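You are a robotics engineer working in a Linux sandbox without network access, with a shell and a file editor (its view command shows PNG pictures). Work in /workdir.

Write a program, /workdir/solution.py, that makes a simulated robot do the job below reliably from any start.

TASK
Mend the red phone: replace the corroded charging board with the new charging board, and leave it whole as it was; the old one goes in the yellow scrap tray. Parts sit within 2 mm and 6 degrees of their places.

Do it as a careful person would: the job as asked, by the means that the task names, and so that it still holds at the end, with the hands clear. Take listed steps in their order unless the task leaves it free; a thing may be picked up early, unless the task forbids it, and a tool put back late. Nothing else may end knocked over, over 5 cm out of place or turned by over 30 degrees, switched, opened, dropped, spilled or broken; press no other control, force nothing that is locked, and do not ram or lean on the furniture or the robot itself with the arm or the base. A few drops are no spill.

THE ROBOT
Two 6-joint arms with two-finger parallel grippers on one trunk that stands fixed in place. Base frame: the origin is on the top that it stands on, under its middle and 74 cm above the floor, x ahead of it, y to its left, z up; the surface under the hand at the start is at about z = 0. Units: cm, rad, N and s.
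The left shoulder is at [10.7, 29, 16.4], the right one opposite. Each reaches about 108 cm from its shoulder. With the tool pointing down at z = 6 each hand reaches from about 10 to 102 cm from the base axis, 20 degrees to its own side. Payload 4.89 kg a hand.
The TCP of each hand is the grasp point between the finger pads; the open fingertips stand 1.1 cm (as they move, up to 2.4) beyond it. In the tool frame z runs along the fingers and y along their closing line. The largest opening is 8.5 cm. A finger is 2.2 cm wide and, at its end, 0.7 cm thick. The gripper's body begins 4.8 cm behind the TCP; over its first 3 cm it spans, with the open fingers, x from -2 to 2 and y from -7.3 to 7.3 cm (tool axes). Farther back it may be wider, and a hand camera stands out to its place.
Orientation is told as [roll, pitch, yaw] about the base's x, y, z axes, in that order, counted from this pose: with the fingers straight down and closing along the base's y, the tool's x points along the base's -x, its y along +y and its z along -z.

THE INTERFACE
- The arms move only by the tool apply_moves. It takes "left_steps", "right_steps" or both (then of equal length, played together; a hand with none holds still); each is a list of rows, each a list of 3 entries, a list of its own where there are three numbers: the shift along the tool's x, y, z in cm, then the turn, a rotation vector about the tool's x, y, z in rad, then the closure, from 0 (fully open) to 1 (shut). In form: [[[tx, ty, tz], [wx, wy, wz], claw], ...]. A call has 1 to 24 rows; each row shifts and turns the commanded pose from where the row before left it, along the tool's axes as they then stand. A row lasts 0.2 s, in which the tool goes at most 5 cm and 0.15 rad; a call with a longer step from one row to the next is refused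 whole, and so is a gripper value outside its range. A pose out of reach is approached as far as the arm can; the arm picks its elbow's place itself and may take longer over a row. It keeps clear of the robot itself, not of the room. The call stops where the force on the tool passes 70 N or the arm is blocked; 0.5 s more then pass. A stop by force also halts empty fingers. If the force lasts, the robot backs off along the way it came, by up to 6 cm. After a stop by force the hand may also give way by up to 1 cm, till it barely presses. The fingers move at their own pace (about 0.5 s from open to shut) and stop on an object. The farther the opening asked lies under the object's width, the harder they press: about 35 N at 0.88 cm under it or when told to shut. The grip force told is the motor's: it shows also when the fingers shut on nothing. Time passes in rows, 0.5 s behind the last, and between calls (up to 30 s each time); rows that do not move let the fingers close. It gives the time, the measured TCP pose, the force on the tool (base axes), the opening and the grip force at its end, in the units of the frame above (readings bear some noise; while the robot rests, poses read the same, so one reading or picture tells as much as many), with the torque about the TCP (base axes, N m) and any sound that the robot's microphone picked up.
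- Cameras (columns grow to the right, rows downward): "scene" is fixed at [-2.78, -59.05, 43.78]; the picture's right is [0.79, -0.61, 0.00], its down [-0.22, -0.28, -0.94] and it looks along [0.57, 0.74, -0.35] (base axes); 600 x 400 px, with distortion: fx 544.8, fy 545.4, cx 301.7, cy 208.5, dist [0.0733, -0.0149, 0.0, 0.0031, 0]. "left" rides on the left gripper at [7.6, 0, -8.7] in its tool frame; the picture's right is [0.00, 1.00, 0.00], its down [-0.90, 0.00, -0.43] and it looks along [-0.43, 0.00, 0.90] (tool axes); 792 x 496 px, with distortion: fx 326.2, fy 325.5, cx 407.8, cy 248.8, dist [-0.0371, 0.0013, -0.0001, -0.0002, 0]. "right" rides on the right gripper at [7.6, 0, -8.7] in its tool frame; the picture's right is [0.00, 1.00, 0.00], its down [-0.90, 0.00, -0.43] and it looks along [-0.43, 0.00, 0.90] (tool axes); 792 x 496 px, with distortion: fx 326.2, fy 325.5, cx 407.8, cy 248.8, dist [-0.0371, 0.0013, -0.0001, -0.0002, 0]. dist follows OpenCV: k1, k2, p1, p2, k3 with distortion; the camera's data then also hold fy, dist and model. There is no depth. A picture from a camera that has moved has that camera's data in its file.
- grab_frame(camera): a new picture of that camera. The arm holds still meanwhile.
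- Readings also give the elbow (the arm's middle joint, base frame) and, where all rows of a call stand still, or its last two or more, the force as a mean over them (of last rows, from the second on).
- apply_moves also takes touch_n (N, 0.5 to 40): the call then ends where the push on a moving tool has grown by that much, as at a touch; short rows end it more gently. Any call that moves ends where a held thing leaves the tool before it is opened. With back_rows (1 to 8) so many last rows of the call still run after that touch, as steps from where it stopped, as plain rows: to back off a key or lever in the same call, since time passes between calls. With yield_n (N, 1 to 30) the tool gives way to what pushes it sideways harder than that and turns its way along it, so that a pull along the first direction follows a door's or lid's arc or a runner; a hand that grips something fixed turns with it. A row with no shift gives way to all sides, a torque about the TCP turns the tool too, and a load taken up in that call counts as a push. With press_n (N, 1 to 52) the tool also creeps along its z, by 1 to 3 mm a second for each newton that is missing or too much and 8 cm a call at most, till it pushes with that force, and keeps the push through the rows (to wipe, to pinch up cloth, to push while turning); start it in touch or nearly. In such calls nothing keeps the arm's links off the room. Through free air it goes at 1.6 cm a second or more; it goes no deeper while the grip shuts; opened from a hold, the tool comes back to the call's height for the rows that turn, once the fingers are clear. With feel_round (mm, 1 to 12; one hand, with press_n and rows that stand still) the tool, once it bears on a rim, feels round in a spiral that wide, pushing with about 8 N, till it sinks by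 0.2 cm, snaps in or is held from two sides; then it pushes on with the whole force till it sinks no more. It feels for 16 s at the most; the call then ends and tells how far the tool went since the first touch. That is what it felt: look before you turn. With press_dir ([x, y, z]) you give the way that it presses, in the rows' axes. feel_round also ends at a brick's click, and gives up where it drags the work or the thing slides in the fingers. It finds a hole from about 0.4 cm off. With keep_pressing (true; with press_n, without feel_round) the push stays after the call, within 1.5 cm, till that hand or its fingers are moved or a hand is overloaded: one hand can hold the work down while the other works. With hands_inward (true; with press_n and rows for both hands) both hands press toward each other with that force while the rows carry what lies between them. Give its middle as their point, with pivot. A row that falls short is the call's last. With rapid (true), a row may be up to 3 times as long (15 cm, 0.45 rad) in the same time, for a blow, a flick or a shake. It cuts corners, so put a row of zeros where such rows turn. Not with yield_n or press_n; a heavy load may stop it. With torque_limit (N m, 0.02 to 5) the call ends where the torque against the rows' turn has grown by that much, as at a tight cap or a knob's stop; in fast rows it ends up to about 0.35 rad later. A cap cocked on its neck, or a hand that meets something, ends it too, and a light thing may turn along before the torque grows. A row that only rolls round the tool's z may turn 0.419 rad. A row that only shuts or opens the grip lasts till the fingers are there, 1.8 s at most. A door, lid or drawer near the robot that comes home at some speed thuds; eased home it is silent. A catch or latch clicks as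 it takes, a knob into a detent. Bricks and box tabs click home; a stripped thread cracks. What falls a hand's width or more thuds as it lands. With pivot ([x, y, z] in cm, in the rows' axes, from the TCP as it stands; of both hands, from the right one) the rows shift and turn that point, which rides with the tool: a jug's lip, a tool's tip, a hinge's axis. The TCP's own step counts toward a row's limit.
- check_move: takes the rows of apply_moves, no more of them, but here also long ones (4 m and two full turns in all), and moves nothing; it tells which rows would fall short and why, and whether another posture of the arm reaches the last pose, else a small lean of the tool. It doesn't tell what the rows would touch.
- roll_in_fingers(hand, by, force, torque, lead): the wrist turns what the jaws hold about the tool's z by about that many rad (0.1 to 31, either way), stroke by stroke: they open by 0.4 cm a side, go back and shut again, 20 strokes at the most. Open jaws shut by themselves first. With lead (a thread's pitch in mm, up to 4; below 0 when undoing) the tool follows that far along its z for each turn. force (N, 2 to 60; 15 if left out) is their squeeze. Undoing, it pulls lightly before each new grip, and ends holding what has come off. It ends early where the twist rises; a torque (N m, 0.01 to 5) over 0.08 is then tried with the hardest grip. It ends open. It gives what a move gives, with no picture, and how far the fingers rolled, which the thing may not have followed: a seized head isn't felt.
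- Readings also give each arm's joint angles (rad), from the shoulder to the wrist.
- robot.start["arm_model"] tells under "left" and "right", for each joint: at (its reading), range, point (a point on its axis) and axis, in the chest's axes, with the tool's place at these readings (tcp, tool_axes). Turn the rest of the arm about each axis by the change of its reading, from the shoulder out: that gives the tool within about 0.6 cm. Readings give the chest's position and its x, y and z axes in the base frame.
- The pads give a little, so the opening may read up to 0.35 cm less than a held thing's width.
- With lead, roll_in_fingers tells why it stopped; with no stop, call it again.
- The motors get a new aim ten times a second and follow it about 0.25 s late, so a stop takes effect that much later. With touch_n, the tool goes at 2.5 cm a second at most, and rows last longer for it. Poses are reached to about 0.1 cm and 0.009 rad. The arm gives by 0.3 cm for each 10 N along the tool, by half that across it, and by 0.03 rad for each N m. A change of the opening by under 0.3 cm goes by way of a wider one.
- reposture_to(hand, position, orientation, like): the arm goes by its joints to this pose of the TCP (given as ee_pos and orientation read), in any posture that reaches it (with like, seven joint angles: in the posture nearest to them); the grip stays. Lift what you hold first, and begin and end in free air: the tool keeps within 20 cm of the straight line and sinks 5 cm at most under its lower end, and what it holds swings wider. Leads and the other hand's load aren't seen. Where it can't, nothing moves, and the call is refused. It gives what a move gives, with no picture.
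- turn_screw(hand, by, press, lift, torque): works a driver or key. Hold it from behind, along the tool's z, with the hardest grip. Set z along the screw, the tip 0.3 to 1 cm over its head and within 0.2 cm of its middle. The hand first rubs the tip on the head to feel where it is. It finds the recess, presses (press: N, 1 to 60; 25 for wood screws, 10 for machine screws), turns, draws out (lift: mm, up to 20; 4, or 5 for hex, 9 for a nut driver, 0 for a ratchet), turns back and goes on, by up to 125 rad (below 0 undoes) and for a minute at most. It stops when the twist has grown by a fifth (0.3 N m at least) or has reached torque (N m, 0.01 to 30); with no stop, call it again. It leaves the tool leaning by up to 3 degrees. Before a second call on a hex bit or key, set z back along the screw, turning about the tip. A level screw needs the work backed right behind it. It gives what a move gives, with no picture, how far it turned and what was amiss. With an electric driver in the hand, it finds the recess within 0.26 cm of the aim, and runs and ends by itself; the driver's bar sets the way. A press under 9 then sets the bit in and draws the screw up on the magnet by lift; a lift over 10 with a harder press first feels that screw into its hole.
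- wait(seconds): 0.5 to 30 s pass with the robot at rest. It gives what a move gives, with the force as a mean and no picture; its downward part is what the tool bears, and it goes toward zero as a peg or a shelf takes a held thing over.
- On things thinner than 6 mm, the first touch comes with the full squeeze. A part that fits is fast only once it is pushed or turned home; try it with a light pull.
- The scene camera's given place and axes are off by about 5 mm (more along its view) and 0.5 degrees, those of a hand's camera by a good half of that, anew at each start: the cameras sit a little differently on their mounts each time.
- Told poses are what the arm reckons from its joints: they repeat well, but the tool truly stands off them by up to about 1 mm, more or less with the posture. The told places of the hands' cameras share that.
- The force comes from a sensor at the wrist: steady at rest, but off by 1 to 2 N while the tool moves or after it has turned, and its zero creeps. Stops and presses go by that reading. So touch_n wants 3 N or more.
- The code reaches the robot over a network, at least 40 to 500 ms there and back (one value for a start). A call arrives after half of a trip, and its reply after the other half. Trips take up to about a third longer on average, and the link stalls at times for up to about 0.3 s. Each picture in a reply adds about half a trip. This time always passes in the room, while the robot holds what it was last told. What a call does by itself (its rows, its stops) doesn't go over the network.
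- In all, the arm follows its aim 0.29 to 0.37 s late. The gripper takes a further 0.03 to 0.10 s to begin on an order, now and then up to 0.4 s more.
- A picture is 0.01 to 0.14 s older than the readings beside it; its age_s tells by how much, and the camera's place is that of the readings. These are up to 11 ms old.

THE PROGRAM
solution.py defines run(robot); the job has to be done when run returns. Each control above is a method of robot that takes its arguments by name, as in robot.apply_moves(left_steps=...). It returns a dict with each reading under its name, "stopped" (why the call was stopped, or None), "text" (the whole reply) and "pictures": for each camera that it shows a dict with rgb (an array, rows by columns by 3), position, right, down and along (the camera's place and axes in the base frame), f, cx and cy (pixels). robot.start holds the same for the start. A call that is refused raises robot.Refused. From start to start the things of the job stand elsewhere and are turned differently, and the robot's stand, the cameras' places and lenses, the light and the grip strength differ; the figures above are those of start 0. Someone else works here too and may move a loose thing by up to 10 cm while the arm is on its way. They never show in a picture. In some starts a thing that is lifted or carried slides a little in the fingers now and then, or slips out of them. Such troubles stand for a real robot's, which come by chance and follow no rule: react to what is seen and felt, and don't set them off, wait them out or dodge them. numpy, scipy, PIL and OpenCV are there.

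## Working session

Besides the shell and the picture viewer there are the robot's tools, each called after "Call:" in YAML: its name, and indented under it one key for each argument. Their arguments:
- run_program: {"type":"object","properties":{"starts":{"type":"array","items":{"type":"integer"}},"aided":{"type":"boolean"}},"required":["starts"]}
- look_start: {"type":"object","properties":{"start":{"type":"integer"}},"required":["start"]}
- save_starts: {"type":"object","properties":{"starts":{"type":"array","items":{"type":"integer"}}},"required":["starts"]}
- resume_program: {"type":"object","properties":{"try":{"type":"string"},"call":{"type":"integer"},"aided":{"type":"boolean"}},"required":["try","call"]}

Start 0 reads:
t: 0.0
left_ee_pos: [53.93, 45.26, 34.8]
left_orientation: [0.0, -0.002, 0.0]
left_wrist_force: [0.0, 0.0, 0.0]
left_ft_torque: [0.0, 0.0, 0.0]
left_finger_gap: 8.53
left_gripper_force: 0.2
left_joint angles: [-0.351, -0.073, 0.0, 1.639, 1.567, 1.571, -0.351]
left_elbow: [3.28, 40.29, 58.81]
right_ee_pos: [55.46, -8.64, 35.54]
right_orientation: [0.0, 0.0, 0.0]
right_wrist_force: [0.0, 0.0, 0.0]
right_ft_torque: [0.0, 0.0, 0.0]
right_finger_gap: 8.53
right_gripper_force: 0.0
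right_joint angles: [0.367, 0.213, 0.0, 1.312, 1.524, 1.571, 0.368]
right_elbow: [14.09, -38.12, 57.91]
chest position: [0.0, 0.01, 16.39]
chest axes: [[1.0, 0.0, 0.0], [0.0, 1.0, 0.0], [0.0, 0.0, 1.0]]
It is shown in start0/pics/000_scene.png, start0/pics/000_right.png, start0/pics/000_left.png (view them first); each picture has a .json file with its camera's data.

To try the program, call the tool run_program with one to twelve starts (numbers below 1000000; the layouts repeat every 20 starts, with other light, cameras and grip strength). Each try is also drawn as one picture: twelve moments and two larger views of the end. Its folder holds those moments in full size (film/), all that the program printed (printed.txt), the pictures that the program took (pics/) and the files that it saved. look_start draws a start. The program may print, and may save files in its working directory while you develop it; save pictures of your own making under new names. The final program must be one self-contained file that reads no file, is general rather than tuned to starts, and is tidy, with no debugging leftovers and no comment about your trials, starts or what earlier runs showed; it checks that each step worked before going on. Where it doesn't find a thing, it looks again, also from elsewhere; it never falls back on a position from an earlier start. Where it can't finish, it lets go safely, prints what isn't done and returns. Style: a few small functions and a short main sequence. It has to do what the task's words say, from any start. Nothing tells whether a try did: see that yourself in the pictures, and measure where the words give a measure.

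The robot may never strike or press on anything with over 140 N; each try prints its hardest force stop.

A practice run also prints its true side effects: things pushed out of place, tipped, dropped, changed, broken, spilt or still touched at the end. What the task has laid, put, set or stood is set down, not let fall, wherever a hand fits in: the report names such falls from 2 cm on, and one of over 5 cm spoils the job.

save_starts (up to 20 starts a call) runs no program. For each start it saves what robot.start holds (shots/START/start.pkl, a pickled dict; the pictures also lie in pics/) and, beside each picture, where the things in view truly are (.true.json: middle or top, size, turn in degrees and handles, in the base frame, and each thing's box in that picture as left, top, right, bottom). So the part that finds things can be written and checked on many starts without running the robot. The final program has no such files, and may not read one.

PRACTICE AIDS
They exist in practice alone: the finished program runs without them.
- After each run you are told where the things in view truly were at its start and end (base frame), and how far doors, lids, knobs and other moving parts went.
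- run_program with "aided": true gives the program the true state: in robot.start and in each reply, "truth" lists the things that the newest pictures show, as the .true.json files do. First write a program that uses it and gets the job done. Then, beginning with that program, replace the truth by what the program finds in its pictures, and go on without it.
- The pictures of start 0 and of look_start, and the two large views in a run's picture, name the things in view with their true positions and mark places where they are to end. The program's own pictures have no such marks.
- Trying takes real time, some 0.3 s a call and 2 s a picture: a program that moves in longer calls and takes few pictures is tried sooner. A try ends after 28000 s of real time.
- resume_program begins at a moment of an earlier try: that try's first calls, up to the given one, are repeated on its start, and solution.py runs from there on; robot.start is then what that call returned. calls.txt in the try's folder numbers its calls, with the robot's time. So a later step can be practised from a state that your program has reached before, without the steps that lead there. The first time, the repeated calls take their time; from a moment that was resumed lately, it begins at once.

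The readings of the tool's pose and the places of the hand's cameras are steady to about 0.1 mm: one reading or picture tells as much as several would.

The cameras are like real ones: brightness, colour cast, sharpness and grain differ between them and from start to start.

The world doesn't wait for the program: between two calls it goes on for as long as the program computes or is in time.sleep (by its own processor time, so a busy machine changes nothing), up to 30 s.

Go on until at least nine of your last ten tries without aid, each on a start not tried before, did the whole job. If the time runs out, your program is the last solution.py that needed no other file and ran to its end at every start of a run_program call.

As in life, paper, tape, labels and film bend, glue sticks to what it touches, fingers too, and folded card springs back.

```bash
cd /workdir; ls -laR . | head -50; cat start0/pics/*.json; nproc; free -g; python3 -c "import cv2, numpy, scipy; print(cv2.__version__, numpy.__version__, scipy.__version__)"
```

```text
.:
total 16
drwxr-xr-x  4 agent agent 4096 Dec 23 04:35 .
drwxr-xr-x 22 root  root  4096 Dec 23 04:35 ..
drwxr-xr-x  2 agent agent 4096 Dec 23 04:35 pics
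drwxr-xr-x  3 agent agent 4096 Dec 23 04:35 start0

./pics:
total 8
drwxr-xr-x 2 agent agent 4096 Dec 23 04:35 .
drwxr-xr-x 4 agent agent 4096 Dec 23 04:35 ..

./start0:
total 12
drwxr-xr-x 3 agent agent 4096 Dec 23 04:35 .
drwxr-xr-x 4 agent agent 4096 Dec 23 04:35 ..
drwxr-xr-x 2 agent agent 4096 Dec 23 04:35 pics

./start0/pics:
total 1288
drwxr-xr-x 2 agent agent   4096 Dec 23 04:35 .
drwxr-xr-x 3 agent agent   4096 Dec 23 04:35 ..
-rw-r--r-- 1 agent agent    272 Jan  1  1970 000_left.json
-rw-r--r-- 1 agent agent 516094 Jan  1  1970 000_left.png
-rw-r--r-- 1 agent agent    274 Jan  1  1970 000_right.json
-rw-r--r-- 1 agent agent 406908 Jan  1  1970 000_right.png
-rw-r--r-- 1 agent agent    270 Jan  1  1970 000_scene.json
-rw-r--r-- 1 agent agent 369756 Jan  1  1970 000_scene.png
{"position": [46.35, 45.32, 43.42], "right": [-0.0007, 1.0, 0.0003], "down": [0.9019, 0.0005, 0.4319], "along": [0.4319, 0.0006, -0.9019], "f": 326.2, "cx": 407.8, "cy": 248.8, "fy": 325.5, "dist": [-0.0371, 0.0013, -0.0001, -0.0002, 0], "model": "radial", "age_s": 0.025}{"position": [47.85, -8.73, 44.23], "right": [0.0003, 1.0, -0.0004], "down": [0.9027, -0.0001, 0.4302], "along": [0.4302, -0.0005, -0.9027], "f": 326.2, "cx": 407.8, "cy": 248.8, "fy": 325.5, "dist": [-0.0371, 0.0013, -0.0001, -0.0002, 0], "model": "radial", "age_s": 0.055}{"position": [-2.78, -59.05, 43.78], "right": [0.7908, -0.612, 0.0], "down": [-0.2156, -0.2786, -0.9359], "along": [0.5728, 0.7401, -0.3523], "f": 544.8, "cx": 301.7, "cy": 208.5, "fy": 545.4, "dist": [0.0733, -0.0149, 0.0, 0.0031, 0], "model": "radial", "age_s": 0.094}2
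               total        used        free      shared  buff/cache   available
Mem:               3           0           3           0           0           3
Swap:              0           0           0
4.12.0 2.3.5 1.16.1
```

View /workdir/start0/pics/000_scene.png

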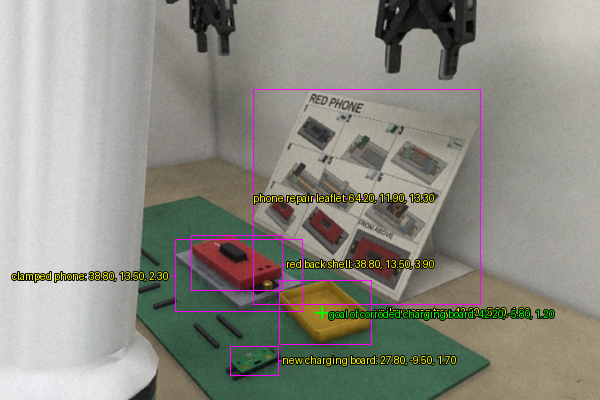

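View /workdir/start0/pics/000_right.png

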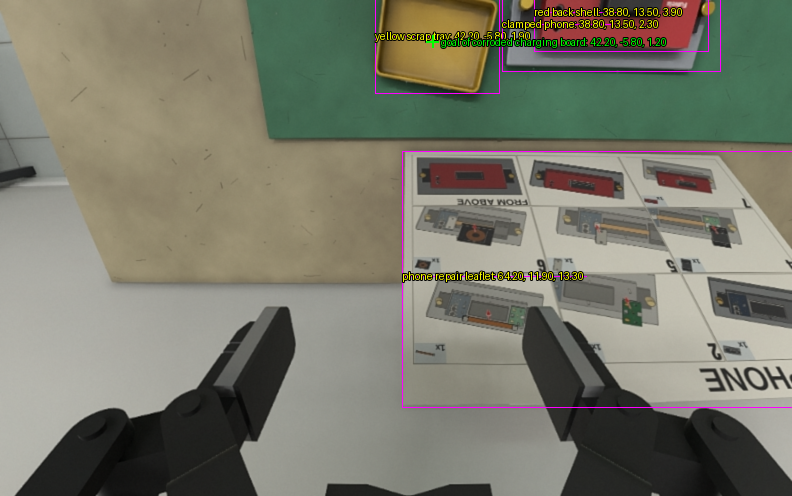

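View /workdir/start0/pics/000_left.png

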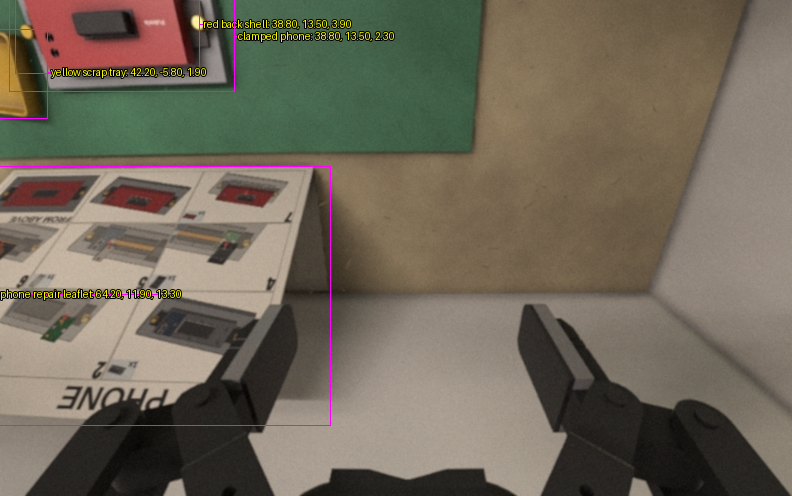

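Call:
save_starts:
  starts: [0,1,2,3,4,5,6,7,8,9,10,11,12,13,14,15,16,17,18,19]

```text
shots/0: start.pkl, pics/000_scene.true.json, pics/000_right.true.json, pics/000_left.true.json
shots/1: start.pkl, pics/000_scene.true.json, pics/000_right.true.json, pics/000_left.true.json
shots/2: start.pkl, pics/000_scene.true.json, pics/000_right.true.json, pics/000_left.true.json
shots/3: start.pkl, pics/000_scene.true.json, pics/000_right.true.json, pics/000_left.true.json
shots/4: start.pkl, pics/000_scene.true.json, pics/000_right.true.json, pics/000_left.true.json
shots/5: start.pkl, pics/000_scene.true.json, pics/000_right.true.json, pics/000_left.true.json
shots/6: start.pkl, pics/000_scene.true.json, pics/000_right.true.json, pics/000_left.true.json
shots/7: start.pkl, pics/000_scene.true.json, pics/000_right.true.json, pics/000_left.true.json
shots/8: start.pkl, pics/000_scene.true.json, pics/000_right.true.json, pics/000_left.true.json
shots/9: start.pkl, pics/000_scene.true.json, pics/000_right.true.json, pics/000_left.true.json
shots/10: start.pkl, pics/000_scene.true.json, pics/000_right.true.json, pics/000_left.true.json
shots/11: start.pkl, pics/000_scene.true.json, pics/000_right.true.json, pics/000_left.true.json
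shots/12: start.pkl, pics/000_scene.true.json, pics/000_right.true.json, pics/000_left.true.json
shots/13: start.pkl, pics/000_scene.true.json, pics/000_right.true.json, pics/000_left.true.json
shots/14: start.pkl, pics/000_scene.true.json, pics/000_right.true.json, pics/000_left.true.json
shots/15: start.pkl, pics/000_scene.true.json, pics/000_right.true.json, pics/000_left.true.json
shots/16: start.pkl, pics/000_scene.true.json, pics/000_right.true.json, pics/000_left.true.json
shots/17: start.pkl, pics/000_scene.true.json, pics/000_right.true.json, pics/000_left.true.json
shots/18: start.pkl, pics/000_scene.true.json, pics/000_right.true.json, pics/000_left.true.json
shots/19: start.pkl, pics/000_scene.true.json, pics/000_right.true.json, pics/000_left.true.json
```

Call:
look_start:
  start: 1

```text
t: 0.0
left_ee_pos: [48.6, 27.97, 34.73]
left_orientation: [0.0, 0.0, 0.0]
left_wrist_force: [0.0, 0.0, 0.0]
left_ft_torque: [0.0, 0.0, 0.0]
left_finger_gap: 8.51
left_gripper_force: 0.1
left_joint angles: [0.014, -0.152, 0.0, 1.709, 1.559, 1.571, 0.014]
left_elbow: [-0.41, 41.41, 58.4]
right_ee_pos: [54.09, -14.92, 30.16]
right_orientation: [0.0, 0.0, 0.0]
right_wrist_force: [0.0, 0.0, 0.0]
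right_ft_torque: [0.0, 0.0, 0.0]
right_finger_gap: 8.51
right_gripper_force: 0.1
right_joint angles: [0.267, 0.106, 0.0, 1.574, 1.681, 1.571, 0.267]
right_elbow: [10.19, -40.1, 58.68]
chest position: [-0.0, -0.0, 16.39]
chest axes: [[1.0, 0.0, 0.0], [0.0, 1.0, 0.0], [0.0, 0.0, 1.0]]
pictures: runs/002_start1/pics/000_scene.png, runs/002_start1/pics/000_right.png, runs/002_start1/pics/000_left.png
```

```bash
cd /workdir; cat shots/0/pics/000_scene.true.json; echo; python3 -c "
import pickle
d=pickle.load(open('shots/0/start.pkl','rb'))
for k,v in d.items():
    if k=='pictures':
        for c,p in v.items(): print(c,{a:(b if a!='rgb' else b.shape) for a,b in p.items()})
    else: print(k,':',v)
"
python3 -c "
import json
for s in range(20):
    seen={}
    for c in ['scene','left','right']:
        d=json.load(open(f'shots/{s}/pics/000_{c}.true.json'))
        print(s,c,d if s==1 else '')
"
```

```text
{"time_s": 0.0, "things": [{"name": "new charging board", "centre": [27.8, -9.5, 1.7], "size": [2.8, 5.2, 0.4], "yaw": -90.0, "tilt": 0, "foot_top_z": [1.5, 1.9], "box": [230, 346, 278, 375]}, {"name": "red back shell", "centre": [38.8, 13.5, 3.9], "size": [16.2, 7.8, 2.9], "yaw": -90.0, "tilt": 0, "foot_top_z": [2.5, 5.4], "box": [191, 235, 282, 290]}, {"name": "fix scrap", "top": [42.2, -5.8, 1.2], "size": [11.4, 8.4], "yaw": 80.0}, {"name": "phone repair leaflet", "centre": [64.2, 11.9, 13.3], "size": [42.0, 19.3, 26.5], "yaw": -90.0, "tilt": 0, "foot_top_z": [0.0, 26.5], "box": [253, 89, 480, 304]}, {"name": "yellow scrap tray", "centre": [42.2, -5.8, 1.9], "size": [12.0, 9.0, 2.2], "yaw": 80.0, "tilt": 0, "foot_top_z": [0.8, 3.0], "box": [279, 280, 371, 344]}, {"name": "clamped phone", "centre": [38.8, 13.5, 2.3], "size": [22.0, 11.6, 3.0], "yaw": -90.0, "tilt": 0,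 "foot_top_z": [0.8, 3.8], "box": [175, 239, 302, 311]}]}
stopped : None
text : t: 0.0
left_ee_pos: [53.93, 45.26, 34.8]
left_orientation: [0.0, -0.002, 0.0]
left_wrist_force: [0.0, 0.0, 0.0]
left_ft_torque: [0.0, 0.0, 0.0]
left_finger_gap: 8.53
left_gripper_force: 0.2
left_joint angles: [-0.351, -0.073, 0.0, 1.639, 1.567, 1.571, -0.351]
left_elbow: [3.28, 40.29, 58.81]
right_ee_pos: [55.46, -8.64, 35.54]
right_orientation: [0.0, 0.0, 0.0]
right_wrist_force: [0.0, 0.0, 0.0]
right_ft_torque: [0.0, 0.0, 0.0]
right_finger_gap: 8.53
right_gripper_force: 0.0
right_joint angles: [0.367, 0.213, 0.0, 1.312, 1.524, 1.571, 0.368]
right_elbow: [14.09, -38.12, 57.91]
chest position: [0.0, 0.01, 16.39]
chest axes: [[1.0, 0.0, 0.0], [0.0, 1.0, 0.0], [0.0, 0.0, 1.0]]
t : 0.0
left_ee_pos : [53.93, 45.26, 34.8]
left_orientation : [0.0, -0.002, 0.0]
left_wrist_force : [0.0, 0.0, 0.0]
left_ft_torque : [0.0, 0.0, 0.0]
left_finger_gap : 8.53
left_gripper_force : 0.2
left_joint angles : [-0.351, -0.073, 0.0, 1.639, 1.567, 1.571, -0.351]
left_elbow : [3.28, 40.29, 58.81]
right_ee_pos : [55.46, -8.64, 35.54]
right_orientation : [0.0, 0.0, 0.0]
right_wrist_force : [0.0, 0.0, 0.0]
right_ft_torque : [0.0, 0.0, 0.0]
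right_finger_gap : 8.53
right_gripper_force : 0.0
right_joint angles : [0.367, 0.213, 0.0, 1.312, 1.524, 1.571, 0.368]
right_elbow : [14.09, -38.12, 57.91]
chest position : [0.0, 0.01, 16.39]
chest axes : [[1.0, 0.0, 0.0], [0.0, 1.0, 0.0], [0.0, 0.0, 1.0]]
scene {'position': array([ -2.78, -59.05,  43.78]), 'right': array([ 0.7908, -0.612 ,  0.    ]), 'down': array([-0.2156, -0.2786, -0.9359]), 'along': array([ 0.5728,  0.7401, -0.3523]), 'f': 544.8, 'cx': 301.7, 'cy': 208.5, 'fy': 545.4, 'dist': array([ 0.0733, -0.0149,  0.    ,  0.0031,  0.    ]), 'model': 'radial', 'age_s': 0.094, 'rgb': (400, 600, 3)}
right {'position': array([47.85, -8.73, 44.23]), 'right': array([ 3.e-04,  1.e+00, -4.e-04]), 'down': array([ 9.027e-01, -1.000e-04,  4.302e-01]), 'along': array([ 4.302e-01, -5.000e-04, -9.027e-01]), 'f': 326.2, 'cx': 407.8, 'cy': 248.8, 'fy': 325.5, 'dist': array([-0.0371,  0.0013, -0.0001, -0.0002,  0.    ]), 'model': 'radial', 'age_s': 0.055, 'rgb': (496, 792, 3)}
left {'position': array([46.35, 45.32, 43.42]), 'right': array([-7.e-04,  1.e+00,  3.e-04]), 'down': array([9.019e-01, 5.000e-04, 4.319e-01]), 'along': array([ 4.319e-01,  6.000e-04, -9.019e-01]), 'f': 326.2, 'cx': 407.8, 'cy': 248.8, 'fy': 325.5, 'dist': array([-0.0371,  0.0013, -0.0001, -0.0002,  0.    ]), 'model': 'radial', 'age_s': 0.025, 'rgb': (496, 792, 3)}
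arm_model : {'left': {'at': [-0.35099, -0.0733, 0.0, 1.63869, 1.56678, 1.57062, -0.35099], 'range': [[-2.96706, 2.96706], [-1.65806, 1.95477], [0.0, 0.0], [0.03491, 2.86234], [-1.15192, 4.76475], [-2.96706, 2.96706], [-3.05433, 3.05433]], 'point': [[6.0, 42.0, 0.0], [10.74, 29.04, 0.0], [10.74, 29.04, 0.0], [3.32, 40.27, 42.39], [40.13, 53.75, 42.6], [44.49, 41.82, 42.6], [53.9, 45.26, 32.61]], 'axis': [[0.0, 0.0, -1.0], [-0.3437, 0.9391, 0.0], [0.0, 0.0, 0.0], [-0.3437, 0.9391, 0.0], [0.3437, -0.9391, 0.0], [0.9391, 0.3437, 0.0013], [-0.0014, -0.0002, 1.0]], 'slides': [False, False, False, False, False, False, False], 'tcp': [53.92, 45.26, 18.41], 'tool_axes': [[-1.0, 0.0001, -0.0014], [0.0001, 1.0, 0.0002], [0.0014, 0.0002, -1.0]]}, 'right': {'at': [0.36687, 0.21276, 0.0, 1.31179, 1.52385, 1.57115, 0.36757], 'range': [[-2.96706, 2.96706], [-1.65806, 1.95477], [0.0, 0.0], [0.03491, 2.86234], [-1.15192, 4.76475], [-2.96706, 2.96706], [-3.05433, 3.05433]], 'point': [[6.0, -42.0, 0.0], [1.05, -29.12, 0.0], [1.05, -29.12, 0.0], [14.13, -38.13, 41.55], [50.68, -24.08, 43.36], [46.12, -12.23, 43.36], [55.45, -8.65, 33.35]], 'axis': [[0.0, 0.0, 1.0], [-0.3586, 0.9335, 0.0], [0.0, 0.0, 0.0], [-0.3586, 0.9335, 0.0], [0.3586, -0.9335, 0.0], [-0.9335, -0.3586, 0.0007], [-0.0006, -0.0005, -1.0]], 'slides': [False, False, False, False, False, False, False], 'tcp': [55.44, -8.66, 19.14], 'tool_axes': [[-1.0, 0.0008, 0.0006], [0.0008, 1.0, -0.0005], [-0.0006, -0.0005, -1.0]]}}
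0 scene 
0 left 
0 right 
1 scene {'time_s': 0.0, 'things': [{'name': 'new charging board', 'centre': [22.8, -14.5, 1.7], 'size': [2.8, 5.2, 0.4], 'yaw': -90.0, 'tilt': 0, 'foot_top_z': [1.5, 1.9], 'box': [381, 230, 397, 254]}, {'name': 'red back shell', 'centre': [33.8, 8.5, 3.9], 'size': [16.2, 7.8, 2.9], 'yaw': -90.0, 'tilt': 0, 'foot_top_z': [2.5, 5.4], 'box': [249, 187, 322, 228]}, {'name': 'fix scrap', 'top': [35.2, -13.8, 1.2], 'size': [11.4, 8.4], 'yaw': -175.0}, {'name': 'phone repair leaflet', 'centre': [59.6, 9.2, 13.3], 'size': [42.0, 19.3, 26.5], 'yaw': -91.0, 'tilt': 0, 'foot_top_z': [0.0, 26.5], 'box': [150, 14, 364, 158]}, {'name': 'yellow scrap tray', 'centre': [35.2, -13.8, 1.9], 'size': [12.0, 9.0, 2.2], 'yaw': -175.0, 'tilt': 0, 'foot_top_z': [0.8, 3.0], 'box': [353, 164, 402, 219]}, {'name': 'clamped phone', 'centre': [33.8, 8.5, 2.3], 'size': [22.0, 11.6, 3.0], 'yaw': -90.0, 'tilt': 0, 'foot_top_z': [0.8, 3.8], 'box': [238, 180, 335, 239]}, {'name': 'green repair board', 'centre': [31.8, 8.5, 0.8], 'size': [80.0, 32.0, 1.5], 'yaw': -90.0, 'tilt': 0, 'foot_top_z': [0.0, 1.5], 'box': [116, 136, 466, 310]}]}
1 left {'time_s': 0.0, 'things': [{'name': 'new charging board', 'centre': [22.8, -14.5, 1.7], 'size': [2.8, 5.2, 0.4], 'yaw': -90.0, 'tilt': 0, 'foot_top_z': [1.5, 1.9]}, {'name': 'red back shell', 'centre': [33.8, 8.5, 3.9], 'size': [16.2, 7.8, 2.9], 'yaw': -90.0, 'tilt': 0, 'foot_top_z': [2.5, 5.4], 'box': [131, -23, 307, 71]}, {'name': 'fix scrap', 'top': [35.2, -13.8, 1.2], 'size': [11.4, 8.4], 'yaw': -175.0}, {'name': 'phone repair leaflet', 'centre': [59.6, 9.2, 13.3], 'size': [42.0, 19.3, 26.5], 'yaw': -91.0, 'tilt': 0, 'foot_top_z': [0.0, 26.5], 'box': [-10, 171, 437, 431]}, {'name': 'yellow scrap tray', 'centre': [35.2, -13.8, 1.9], 'size':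 [12.0, 9.0, 2.2], 'yaw': -175.0, 'tilt': 0, 'foot_top_z': [0.8, 3.0], 'box': [-8, -16, 112, 113]}, {'name': 'clamped phone', 'centre': [33.8, 8.5, 2.3], 'size': [22.0, 11.6, 3.0], 'yaw': -90.0, 'tilt': 0, 'foot_top_z': [0.8, 3.8], 'box': [118, -24, 338, 90]}, {'name': 'green repair board', 'centre': [31.8, 8.5, 0.8], 'size': [80.0, 32.0, 1.5], 'yaw': -90.0, 'tilt': 0, 'foot_top_z': [0.0, 1.5], 'box': [-9, -21, 603, 162]}]}
1 right {'time_s': 0.0, 'things': [{'name': 'new charging board', 'centre': [22.8, -14.5, 1.7], 'size': [2.8, 5.2, 0.4], 'yaw': -90.0, 'tilt': 0, 'foot_top_z': [1.5, 1.9]}, {'name': 'red back shell', 'centre': [33.8, 8.5, 3.9], 'size': [16.2, 7.8, 2.9], 'yaw': -90.0, 'tilt': 0, 'foot_top_z': [2.5, 5.4], 'box': [573, -22, 756, 6]}, {'name': 'fix scrap', 'top': [35.2, -13.8, 1.2], 'size': [11.4, 8.4], 'yaw': -175.0}, {'name': 'phone repair leaflet', 'centre': [59.6, 9.2, 13.3], 'size': [42.0, 19.3, 26.5], 'yaw': -91.0, 'tilt': 0, 'foot_top_z': [0.0, 26.5], 'box': [429, 128, 823, 439]}, {'name': 'yellow scrap tray', 'centre': [35.2, -13.8, 1.9], 'size': [12.0, 9.0, 2.2], 'yaw': -175.0, 'tilt': 0, 'foot_top_z': [0.8, 3.0], 'box': [371, -24, 473, 43]}, {'name': 'clamped phone', 'centre': [33.8, 8.5, 2.3], 'size': [22.0, 11.6, 3.0], 'yaw': -90.0, 'tilt': 0, 'foot_top_z': [0.8, 3.8], 'box': [533, -23, 766, 33]}, {'name': 'green repair board', 'centre': [31.8, 8.5, 0.8], 'size': [80.0, 32.0, 1.5], 'yaw': -90.0, 'tilt': 0, 'foot_top_z': [0.0, 1.5], 'box': [233, -21, 823, 119]}]}
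2 scene 
2 left 
2 right 
3 scene 
3 left 
3 right 
4 scene 
4 left 
4 right 
5 scene 
5 left 
5 right 
6 scene 
6 left 
6 right 
7 scene 
7 left 
7 right 
8 scene 
8 left 
8 right 
9 scene 
9 left 
9 right 
10 scene 
10 left 
10 right 
11 scene 
11 left 
11 right 
12 scene 
12 left 
12 right 
13 scene 
13 left 
13 right 
14 scene 
14 left 
14 right 
15 scene 
15 left 
15 right 
16 scene 
16 left 
16 right 
17 scene 
17 left 
17 right 
18 scene 
18 left 
18 right 
19 scene 
19 left 
19 right 
```

View /workdir/runs/002_start1/pics/000_scene.png

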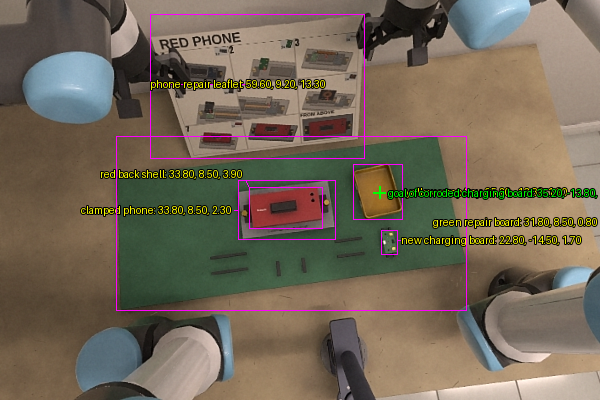

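```bash
cd /workdir; mkdir -p dev; python3 -c "
import json,pickle
import numpy as np, cv2
ims=[]
for s in range(20):
    seen={}
    for c in ['scene','left','right']:
        d=json.load(open(f'shots/{s}/pics/000_{c}.true.json'))
        for t in d['things']: seen[t['name']]=t
    st=pickle.load(open(f'shots/{s}/start.pkl','rb'))
    print(s, st['left_ee_pos'], st['right_ee_pos'], st['chest position'], st['pictures']['scene']['position'], st['pictures']['left']['f'],st['pictures']['right']['f'],st['pictures']['right']['rgb'].shape)
    for n,t in sorted(seen.items()):
        if n!='fix scrap': print('    ',n,t.get('centre'),t['size'],t['yaw'])
    ims.append(cv2.resize(st['pictures']['scene']['rgb'],(600,400)))
for k in range(2):
    a=ims[k*10:k*10+10]+[np.zeros_like(ims[0])]*2
    m=np.vstack([np.hstack(a[i*3:i*3+3]) for i in range(4)])
    cv2.imwrite(f'dev/scenes{k}.png',m[:,:,::-1])
"
```

```text
0 [53.93, 45.26, 34.8] [55.46, -8.64, 35.54] [0.0, 0.01, 16.39] [ -2.78 -59.05  43.78] 326.2 326.2 (496, 792, 3)
     clamped phone [38.8, 13.5, 2.3] [22.0, 11.6, 3.0] -90.0
     new charging board [27.8, -9.5, 1.7] [2.8, 5.2, 0.4] -90.0
     phone repair leaflet [64.2, 11.9, 13.3] [42.0, 19.3, 26.5] -90.0
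     red back shell [38.8, 13.5, 3.9] [16.2, 7.8, 2.9] -90.0
     yellow scrap tray [42.2, -5.8, 1.9] [12.0, 9.0, 2.2] 80.0
1 [48.6, 27.97, 34.73] [54.09, -14.92, 30.16] [-0.0, -0.0, 16.39] [11.15  8.29 98.33] 326.2 326.2 (496, 792, 3)
     clamped phone [33.8, 8.5, 2.3] [22.0, 11.6, 3.0] -90.0
     green repair board [31.8, 8.5, 0.8] [80.0, 32.0, 1.5] -90.0
     new charging board [22.8, -14.5, 1.7] [2.8, 5.2, 0.4] -90.0
     phone repair leaflet [59.6, 9.2, 13.3] [42.0, 19.3, 26.5] -91.0
     red back shell [33.8, 8.5, 3.9] [16.2, 7.8, 2.9] -90.0
     yellow scrap tray [35.2, -13.8, 1.9] [12.0, 9.0, 2.2] -175.0
2 [52.93, 45.54, 35.47] [55.73, -6.66, 35.38] [-0.01, 0.01, 16.38] [  5.2   18.33 102.78] 326.2 326.2 (496, 792, 3)
     new charging board [27.8, -4.5, 1.7] [2.8, 5.2, 0.4] -90.0
     phone repair leaflet [64.0, 18.5, 13.3] [42.0, 19.3, 26.5] -90.0
     red back shell [38.8, 18.5, 3.9] [16.2, 7.8, 2.9] -90.0
     yellow scrap tray [43.8, -11.5, 1.9] [12.0, 9.0, 2.2] -90.0
3 [53.39, 31.75, 33.8] [54.97, -11.2, 29.39] [0.01, 0.01, 16.4] [ 1.94 -7.42 97.58] 326.2 326.2 (496, 792, 3)
     clamped phone [38.8, 13.5, 2.3] [22.0, 11.6, 3.0] -90.0
     green repair board [36.8, 13.5, 0.8] [80.0, 32.0, 1.5] -90.0
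     new charging board [27.8, -9.5, 1.7] [2.8, 5.2, 0.4] -90.0
     phone repair leaflet [64.6, 10.5, 13.3] [42.0, 19.3, 26.5] -91.0
     red back shell [38.8, 13.5, 3.9] [16.2, 7.8, 2.9] -90.0
     yellow scrap tray [43.8, -16.5, 1.9] [12.0, 9.0, 2.2] -90.0
4 [57.85, 44.26, 26.29] [55.6, -7.3, 30.94] [0.01, 0.0, 16.4] [  5.54  14.24 103.8 ] 326.2 326.2 (496, 792, 3)
     clamped phone [38.8, 13.5, 2.3] [22.0, 11.6, 3.0] -90.0
     green repair board [36.8, 13.5, 0.8] [80.0, 32.0, 1.5] -90.0
     new charging board [27.8, -9.5, 1.7] [2.8, 5.2, 0.4] -90.0
     phone repair leaflet [64.6, 12.2, 13.3] [42.0, 19.3, 26.5] -91.0
     red back shell [38.8, 13.5, 3.9] [16.2, 7.8, 2.9] -90.0
     yellow scrap tray [43.8, -16.5, 1.9] [12.0, 9.0, 2.2] -90.0
5 [62.84, 39.79, 28.81] [54.84, -11.73, 35.34] [0.01, 0.01, 16.39] [ 13.71 -74.32  44.09] 326.2 326.2 (496, 792, 3)
     clamped phone [38.8, 13.5, 2.3] [22.0, 11.6, 3.0] -90.0
     new charging board [27.8, -9.5, 1.7] [2.8, 5.2, 0.4] -90.0
     phone repair leaflet [64.5, 14.2, 13.3] [42.0, 19.3, 26.5] -89.0
     red back shell [38.8, 13.5, 3.9] [16.2, 7.8, 2.9] -90.0
     yellow scrap tray [43.8, -16.5, 1.9] [12.0, 9.0, 2.2] -90.0
6 [51.71, 30.13, 25.69] [55.2, -9.96, 28.46] [0.01, -0.0, 16.41] [-16.9  -95.23  65.44] 326.2 326.2 (496, 792, 3)
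     clamped phone [38.8, 13.5, 2.3] [22.0, 11.6, 3.0] -90.0
     green repair board [36.8, 13.5, 0.8] [80.0, 32.0, 1.5] -90.0
     new charging board [27.8, -9.5, 1.7] [2.8, 5.2, 0.4] -90.0
     phone repair leaflet [64.8, 14.0, 13.3] [42.0, 19.3, 26.5] -91.0
     red back shell [38.8, 13.5, 3.9] [16.2, 7.8, 2.9] -90.0
     yellow scrap tray [43.8, -16.5, 1.9] [12.0, 9.0, 2.2] -90.0
7 [50.4, 34.72, 35.61] [55.39, -9.08, 30.17] [-0.0, 0.0, 16.4] [-2.57 11.29 98.  ] 326.2 326.2 (496, 792, 3)
     clamped phone [38.8, 18.5, 2.3] [22.0, 11.6, 3.0] -90.0
     green repair board [36.8, 18.5, 0.8] [80.0, 32.0, 1.5] -90.0
     new charging board [27.8, -4.5, 1.7] [2.8, 5.2, 0.4] -90.0
     phone repair leaflet [64.6, 23.0, 13.3] [42.0, 19.3, 26.5] -90.0
     red back shell [38.8, 18.5, 3.9] [16.2, 7.8, 2.9] -90.0
     yellow scrap tray [43.8, -11.5, 1.9] [12.0, 9.0, 2.2] -90.0
8 [42.18, 45.78, 32.19] [47.4, -2.17, 29.94] [0.01, -0.0, 16.39] [  2.14 -62.07  46.34] 326.2 326.2 (496, 792, 3)
     clamped phone [33.8, 18.5, 2.3] [22.0, 11.6, 3.0] -90.0
     green repair board [31.8, 18.5, 0.8] [80.0, 32.0, 1.5] -90.0
     new charging board [22.8, -4.5, 1.7] [2.8, 5.2, 0.4] -90.0
     phone repair leaflet [59.6, 17.6, 13.3] [42.0, 19.3, 26.5] -89.0
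     red back shell [33.8, 18.5, 3.9] [16.2, 7.8, 2.9] -90.0
     yellow scrap tray [24.1, -12.8, 1.9] [12.0, 9.0, 2.2] -9.0
9 [48.85, 27.54, 34.83] [55.21, -9.9, 32.78] [-0.0, 0.01, 16.38] [ 6.19 25.97 94.52] 326.2 326.2 (496, 792, 3)
     clamped phone [38.8, 13.5, 2.3] [22.0, 11.6, 3.0] -90.0
     green repair board [36.8, 13.5, 0.8] [80.0, 32.0, 1.5] -90.0
     new charging board [27.8, -9.5, 1.7] [2.8, 5.2, 0.4] -90.0
     phone repair leaflet [64.0, 13.5, 13.3] [42.0, 19.3, 26.5] -90.0
     red back shell [38.8, 13.5, 3.9] [16.2, 7.8, 2.9] -90.0
     yellow scrap tray [38.8, -10.8, 1.9] [12.0, 9.0, 2.2] -95.0
10 [48.37, 48.34, 28.21] [38.81, -0.93, 35.77] [-0.01, 0.01, 16.41] [  8.73  38.7  101.18] 326.2 326.2 (496, 792, 3)
     clamped phone [33.8, 18.5, 2.3] [22.0, 11.6, 3.0] -90.0
     green repair board [31.8, 18.5, 0.8] [80.0, 32.0, 1.5] -90.0
     new charging board [22.8, -4.5, 1.7] [2.8, 5.2, 0.4] -90.0
     phone repair leaflet [59.5, 15.4, 13.3] [42.0, 19.3, 26.5] -91.0
     red back shell [33.8, 18.5, 3.9] [16.2, 7.8, 2.9] -90.0
     yellow scrap tray [38.8, -11.5, 1.9] [12.0, 9.0, 2.2] -90.0
11 [51.07, 23.26, 34.02] [54.01, -15.22, 27.71] [0.01, -0.02, 16.41] [ -1.32 -66.75  51.65] 326.2 326.2 (496, 792, 3)
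     clamped phone [33.8, 8.5, 2.3] [22.0, 11.6, 3.0] -90.0
     green repair board [31.8, 8.5, 0.8] [80.0, 32.0, 1.5] -90.0
     new charging board [22.8, -14.5, 1.7] [2.8, 5.2, 0.4] -90.0
     phone repair leaflet [59.7, 10.9, 13.3] [42.0, 19.3, 26.5] -91.0
     red back shell [33.8, 8.5, 3.9] [16.2, 7.8, 2.9] -90.0
     yellow scrap tray [34.3, -14.1, 1.9] [12.0, 9.0, 2.2] -104.0
12 [53.55, 32.17, 33.1] [55.22, -9.97, 31.51] [-0.01, -0.01, 16.41] [ -6.19  31.21 132.01] 326.2 326.2 (496, 792, 3)
     clamped phone [33.8, 13.5, 2.3] [22.0, 11.6, 3.0] -90.0
     green repair board [31.8, 13.5, 0.8] [80.0, 32.0, 1.5] -90.0
     new charging board [22.8, -9.5, 1.7] [2.8, 5.2, 0.4] -90.0
     phone repair leaflet [59.0, 13.5, 13.3] [42.0, 19.3, 26.5] -90.0
     red back shell [33.8, 13.5, 3.9] [16.2, 7.8, 2.9] -90.0
     yellow scrap tray [38.8, -16.5, 1.9] [12.0, 9.0, 2.2] -90.0
13 [55.81, 35.62, 33.41] [55.51, -7.93, 30.17] [0.0, -0.01, 16.42] [  8.76  19.91 101.58] 326.2 326.2 (496, 792, 3)
     clamped phone [38.8, 13.5, 2.3] [22.0, 11.6, 3.0] -90.0
     green repair board [36.8, 13.5, 0.8] [80.0, 32.0, 1.5] -90.0
     new charging board [27.8, -9.5, 1.7] [2.8, 5.2, 0.4] -90.0
     phone repair leaflet [64.0, 13.5, 13.3] [42.0, 19.3, 26.5] -90.0
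     red back shell [38.8, 13.5, 3.9] [16.2, 7.8, 2.9] -90.0
     yellow scrap tray [43.8, -16.5, 1.9] [12.0, 9.0, 2.2] -90.0
14 [52.27, 32.3, 29.65] [55.19, -9.97, 28.75] [0.02, 0.02, 16.38] [  7.34 -72.37  44.12] 326.2 326.2 (496, 792, 3)
     clamped phone [33.8, 13.5, 2.3] [22.0, 11.6, 3.0] -90.0
     green repair board [31.8, 13.5, 0.8] [80.0, 32.0, 1.5] -90.0
     new charging board [22.8, -9.5, 1.7] [2.8, 5.2, 0.4] -90.0
     phone repair leaflet [59.0, 13.5, 13.3] [42.0, 19.3, 26.5] -90.0
     red back shell [33.8, 13.5, 3.9] [16.2, 7.8, 2.9] -90.0
     yellow scrap tray [38.8, -16.5, 1.9] [12.0, 9.0, 2.2] -90.0
15 [66.94, 45.08, 26.3] [55.14, -10.4, 31.52] [0.0, 0.01, 16.41] [ -15.56 -100.23   51.28] 326.2 326.2 (496, 792, 3)
     clamped phone [38.8, 13.5, 2.3] [22.0, 11.6, 3.0] -90.0
     green repair board [36.8, 13.5, 0.8] [80.0, 32.0, 1.5] -90.0
     new charging board [27.8, -9.5, 1.7] [2.8, 5.2, 0.4] -90.0
     phone repair leaflet [64.0, 13.5, 13.3] [42.0, 19.3, 26.5] -90.0
     red back shell [38.8, 13.5, 3.9] [16.2, 7.8, 2.9] -90.0
     yellow scrap tray [43.8, -16.5, 1.9] [12.0, 9.0, 2.2] -90.0
16 [52.6, 40.36, 28.41] [55.28, -9.63, 27.1] [-0.0, 0.02, 16.4] [ 1.78 13.29 99.77] 326.2 326.2 (496, 792, 3)
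     clamped phone [38.8, 13.5, 2.3] [22.0, 11.6, 3.0] -90.0
     green repair board [36.8, 13.5, 0.8] [80.0, 32.0, 1.5] -90.0
     new charging board [27.8, -9.5, 1.7] [2.8, 5.2, 0.4] -90.0
     phone repair leaflet [64.0, 13.5, 13.3] [42.0, 19.3, 26.5] -90.0
     red back shell [38.8, 13.5, 3.9] [16.2, 7.8, 2.9] -90.0
     yellow scrap tray [43.8, -16.5, 1.9] [12.0, 9.0, 2.2] -90.0
17 [63.97, 33.09, 27.59] [55.28, -9.25, 25.92] [-0.02, 0.01, 16.4] [ 11.84  10.28 102.92] 326.2 326.2 (496, 792, 3)
     clamped phone [38.8, 13.5, 2.3] [22.0, 11.6, 3.0] -90.0
     green repair board [36.8, 13.5, 0.8] [80.0, 32.0, 1.5] -90.0
     new charging board [27.8, -9.5, 1.7] [2.8, 5.2, 0.4] -90.0
     phone repair leaflet [64.0, 13.5, 13.3] [42.0, 19.3, 26.5] -90.0
     red back shell [38.8, 13.5, 3.9] [16.2, 7.8, 2.9] -90.0
     yellow scrap tray [43.8, -16.5, 1.9] [12.0, 9.0, 2.2] -90.0
18 [55.84, 44.38, 26.35] [55.59, -7.77, 35.54] [-0.01, 0.0, 16.42] [ 11.86  13.89 105.05] 326.2 326.2 (496, 792, 3)
     clamped phone [38.8, 13.5, 2.3] [22.0, 11.6, 3.0] -90.0
     green repair board [36.8, 13.5, 0.8] [80.0, 32.0, 1.5] -90.0
     new charging board [27.8, -9.5, 1.7] [2.8, 5.2, 0.4] -90.0
     phone repair leaflet [64.0, 13.5, 13.3] [42.0, 19.3, 26.5] -90.0
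     red back shell [38.8, 13.5, 3.9] [16.2, 7.8, 2.9] -90.0
     yellow scrap tray [43.8, -16.5, 1.9] [12.0, 9.0, 2.2] -90.0
19 [46.96, 30.68, 32.69] [54.23, -14.5, 26.79] [0.0, -0.0, 16.39] [  4.22 -70.17  45.65] 326.2 326.2 (496, 792, 3)
     clamped phone [38.8, 13.5, 2.3] [22.0, 11.6, 3.0] -90.0
     green repair board [36.8, 13.5, 0.8] [80.0, 32.0, 1.5] -90.0
     new charging board [27.8, -9.5, 1.7] [2.8, 5.2, 0.4] -90.0
     phone repair leaflet [64.0, 13.5, 13.3] [42.0, 19.3, 26.5] -90.0
     red back shell [38.8, 13.5, 3.9] [16.2, 7.8, 2.9] -90.0
     yellow scrap tray [43.8, -16.5, 1.9] [12.0, 9.0, 2.2] -90.0
```

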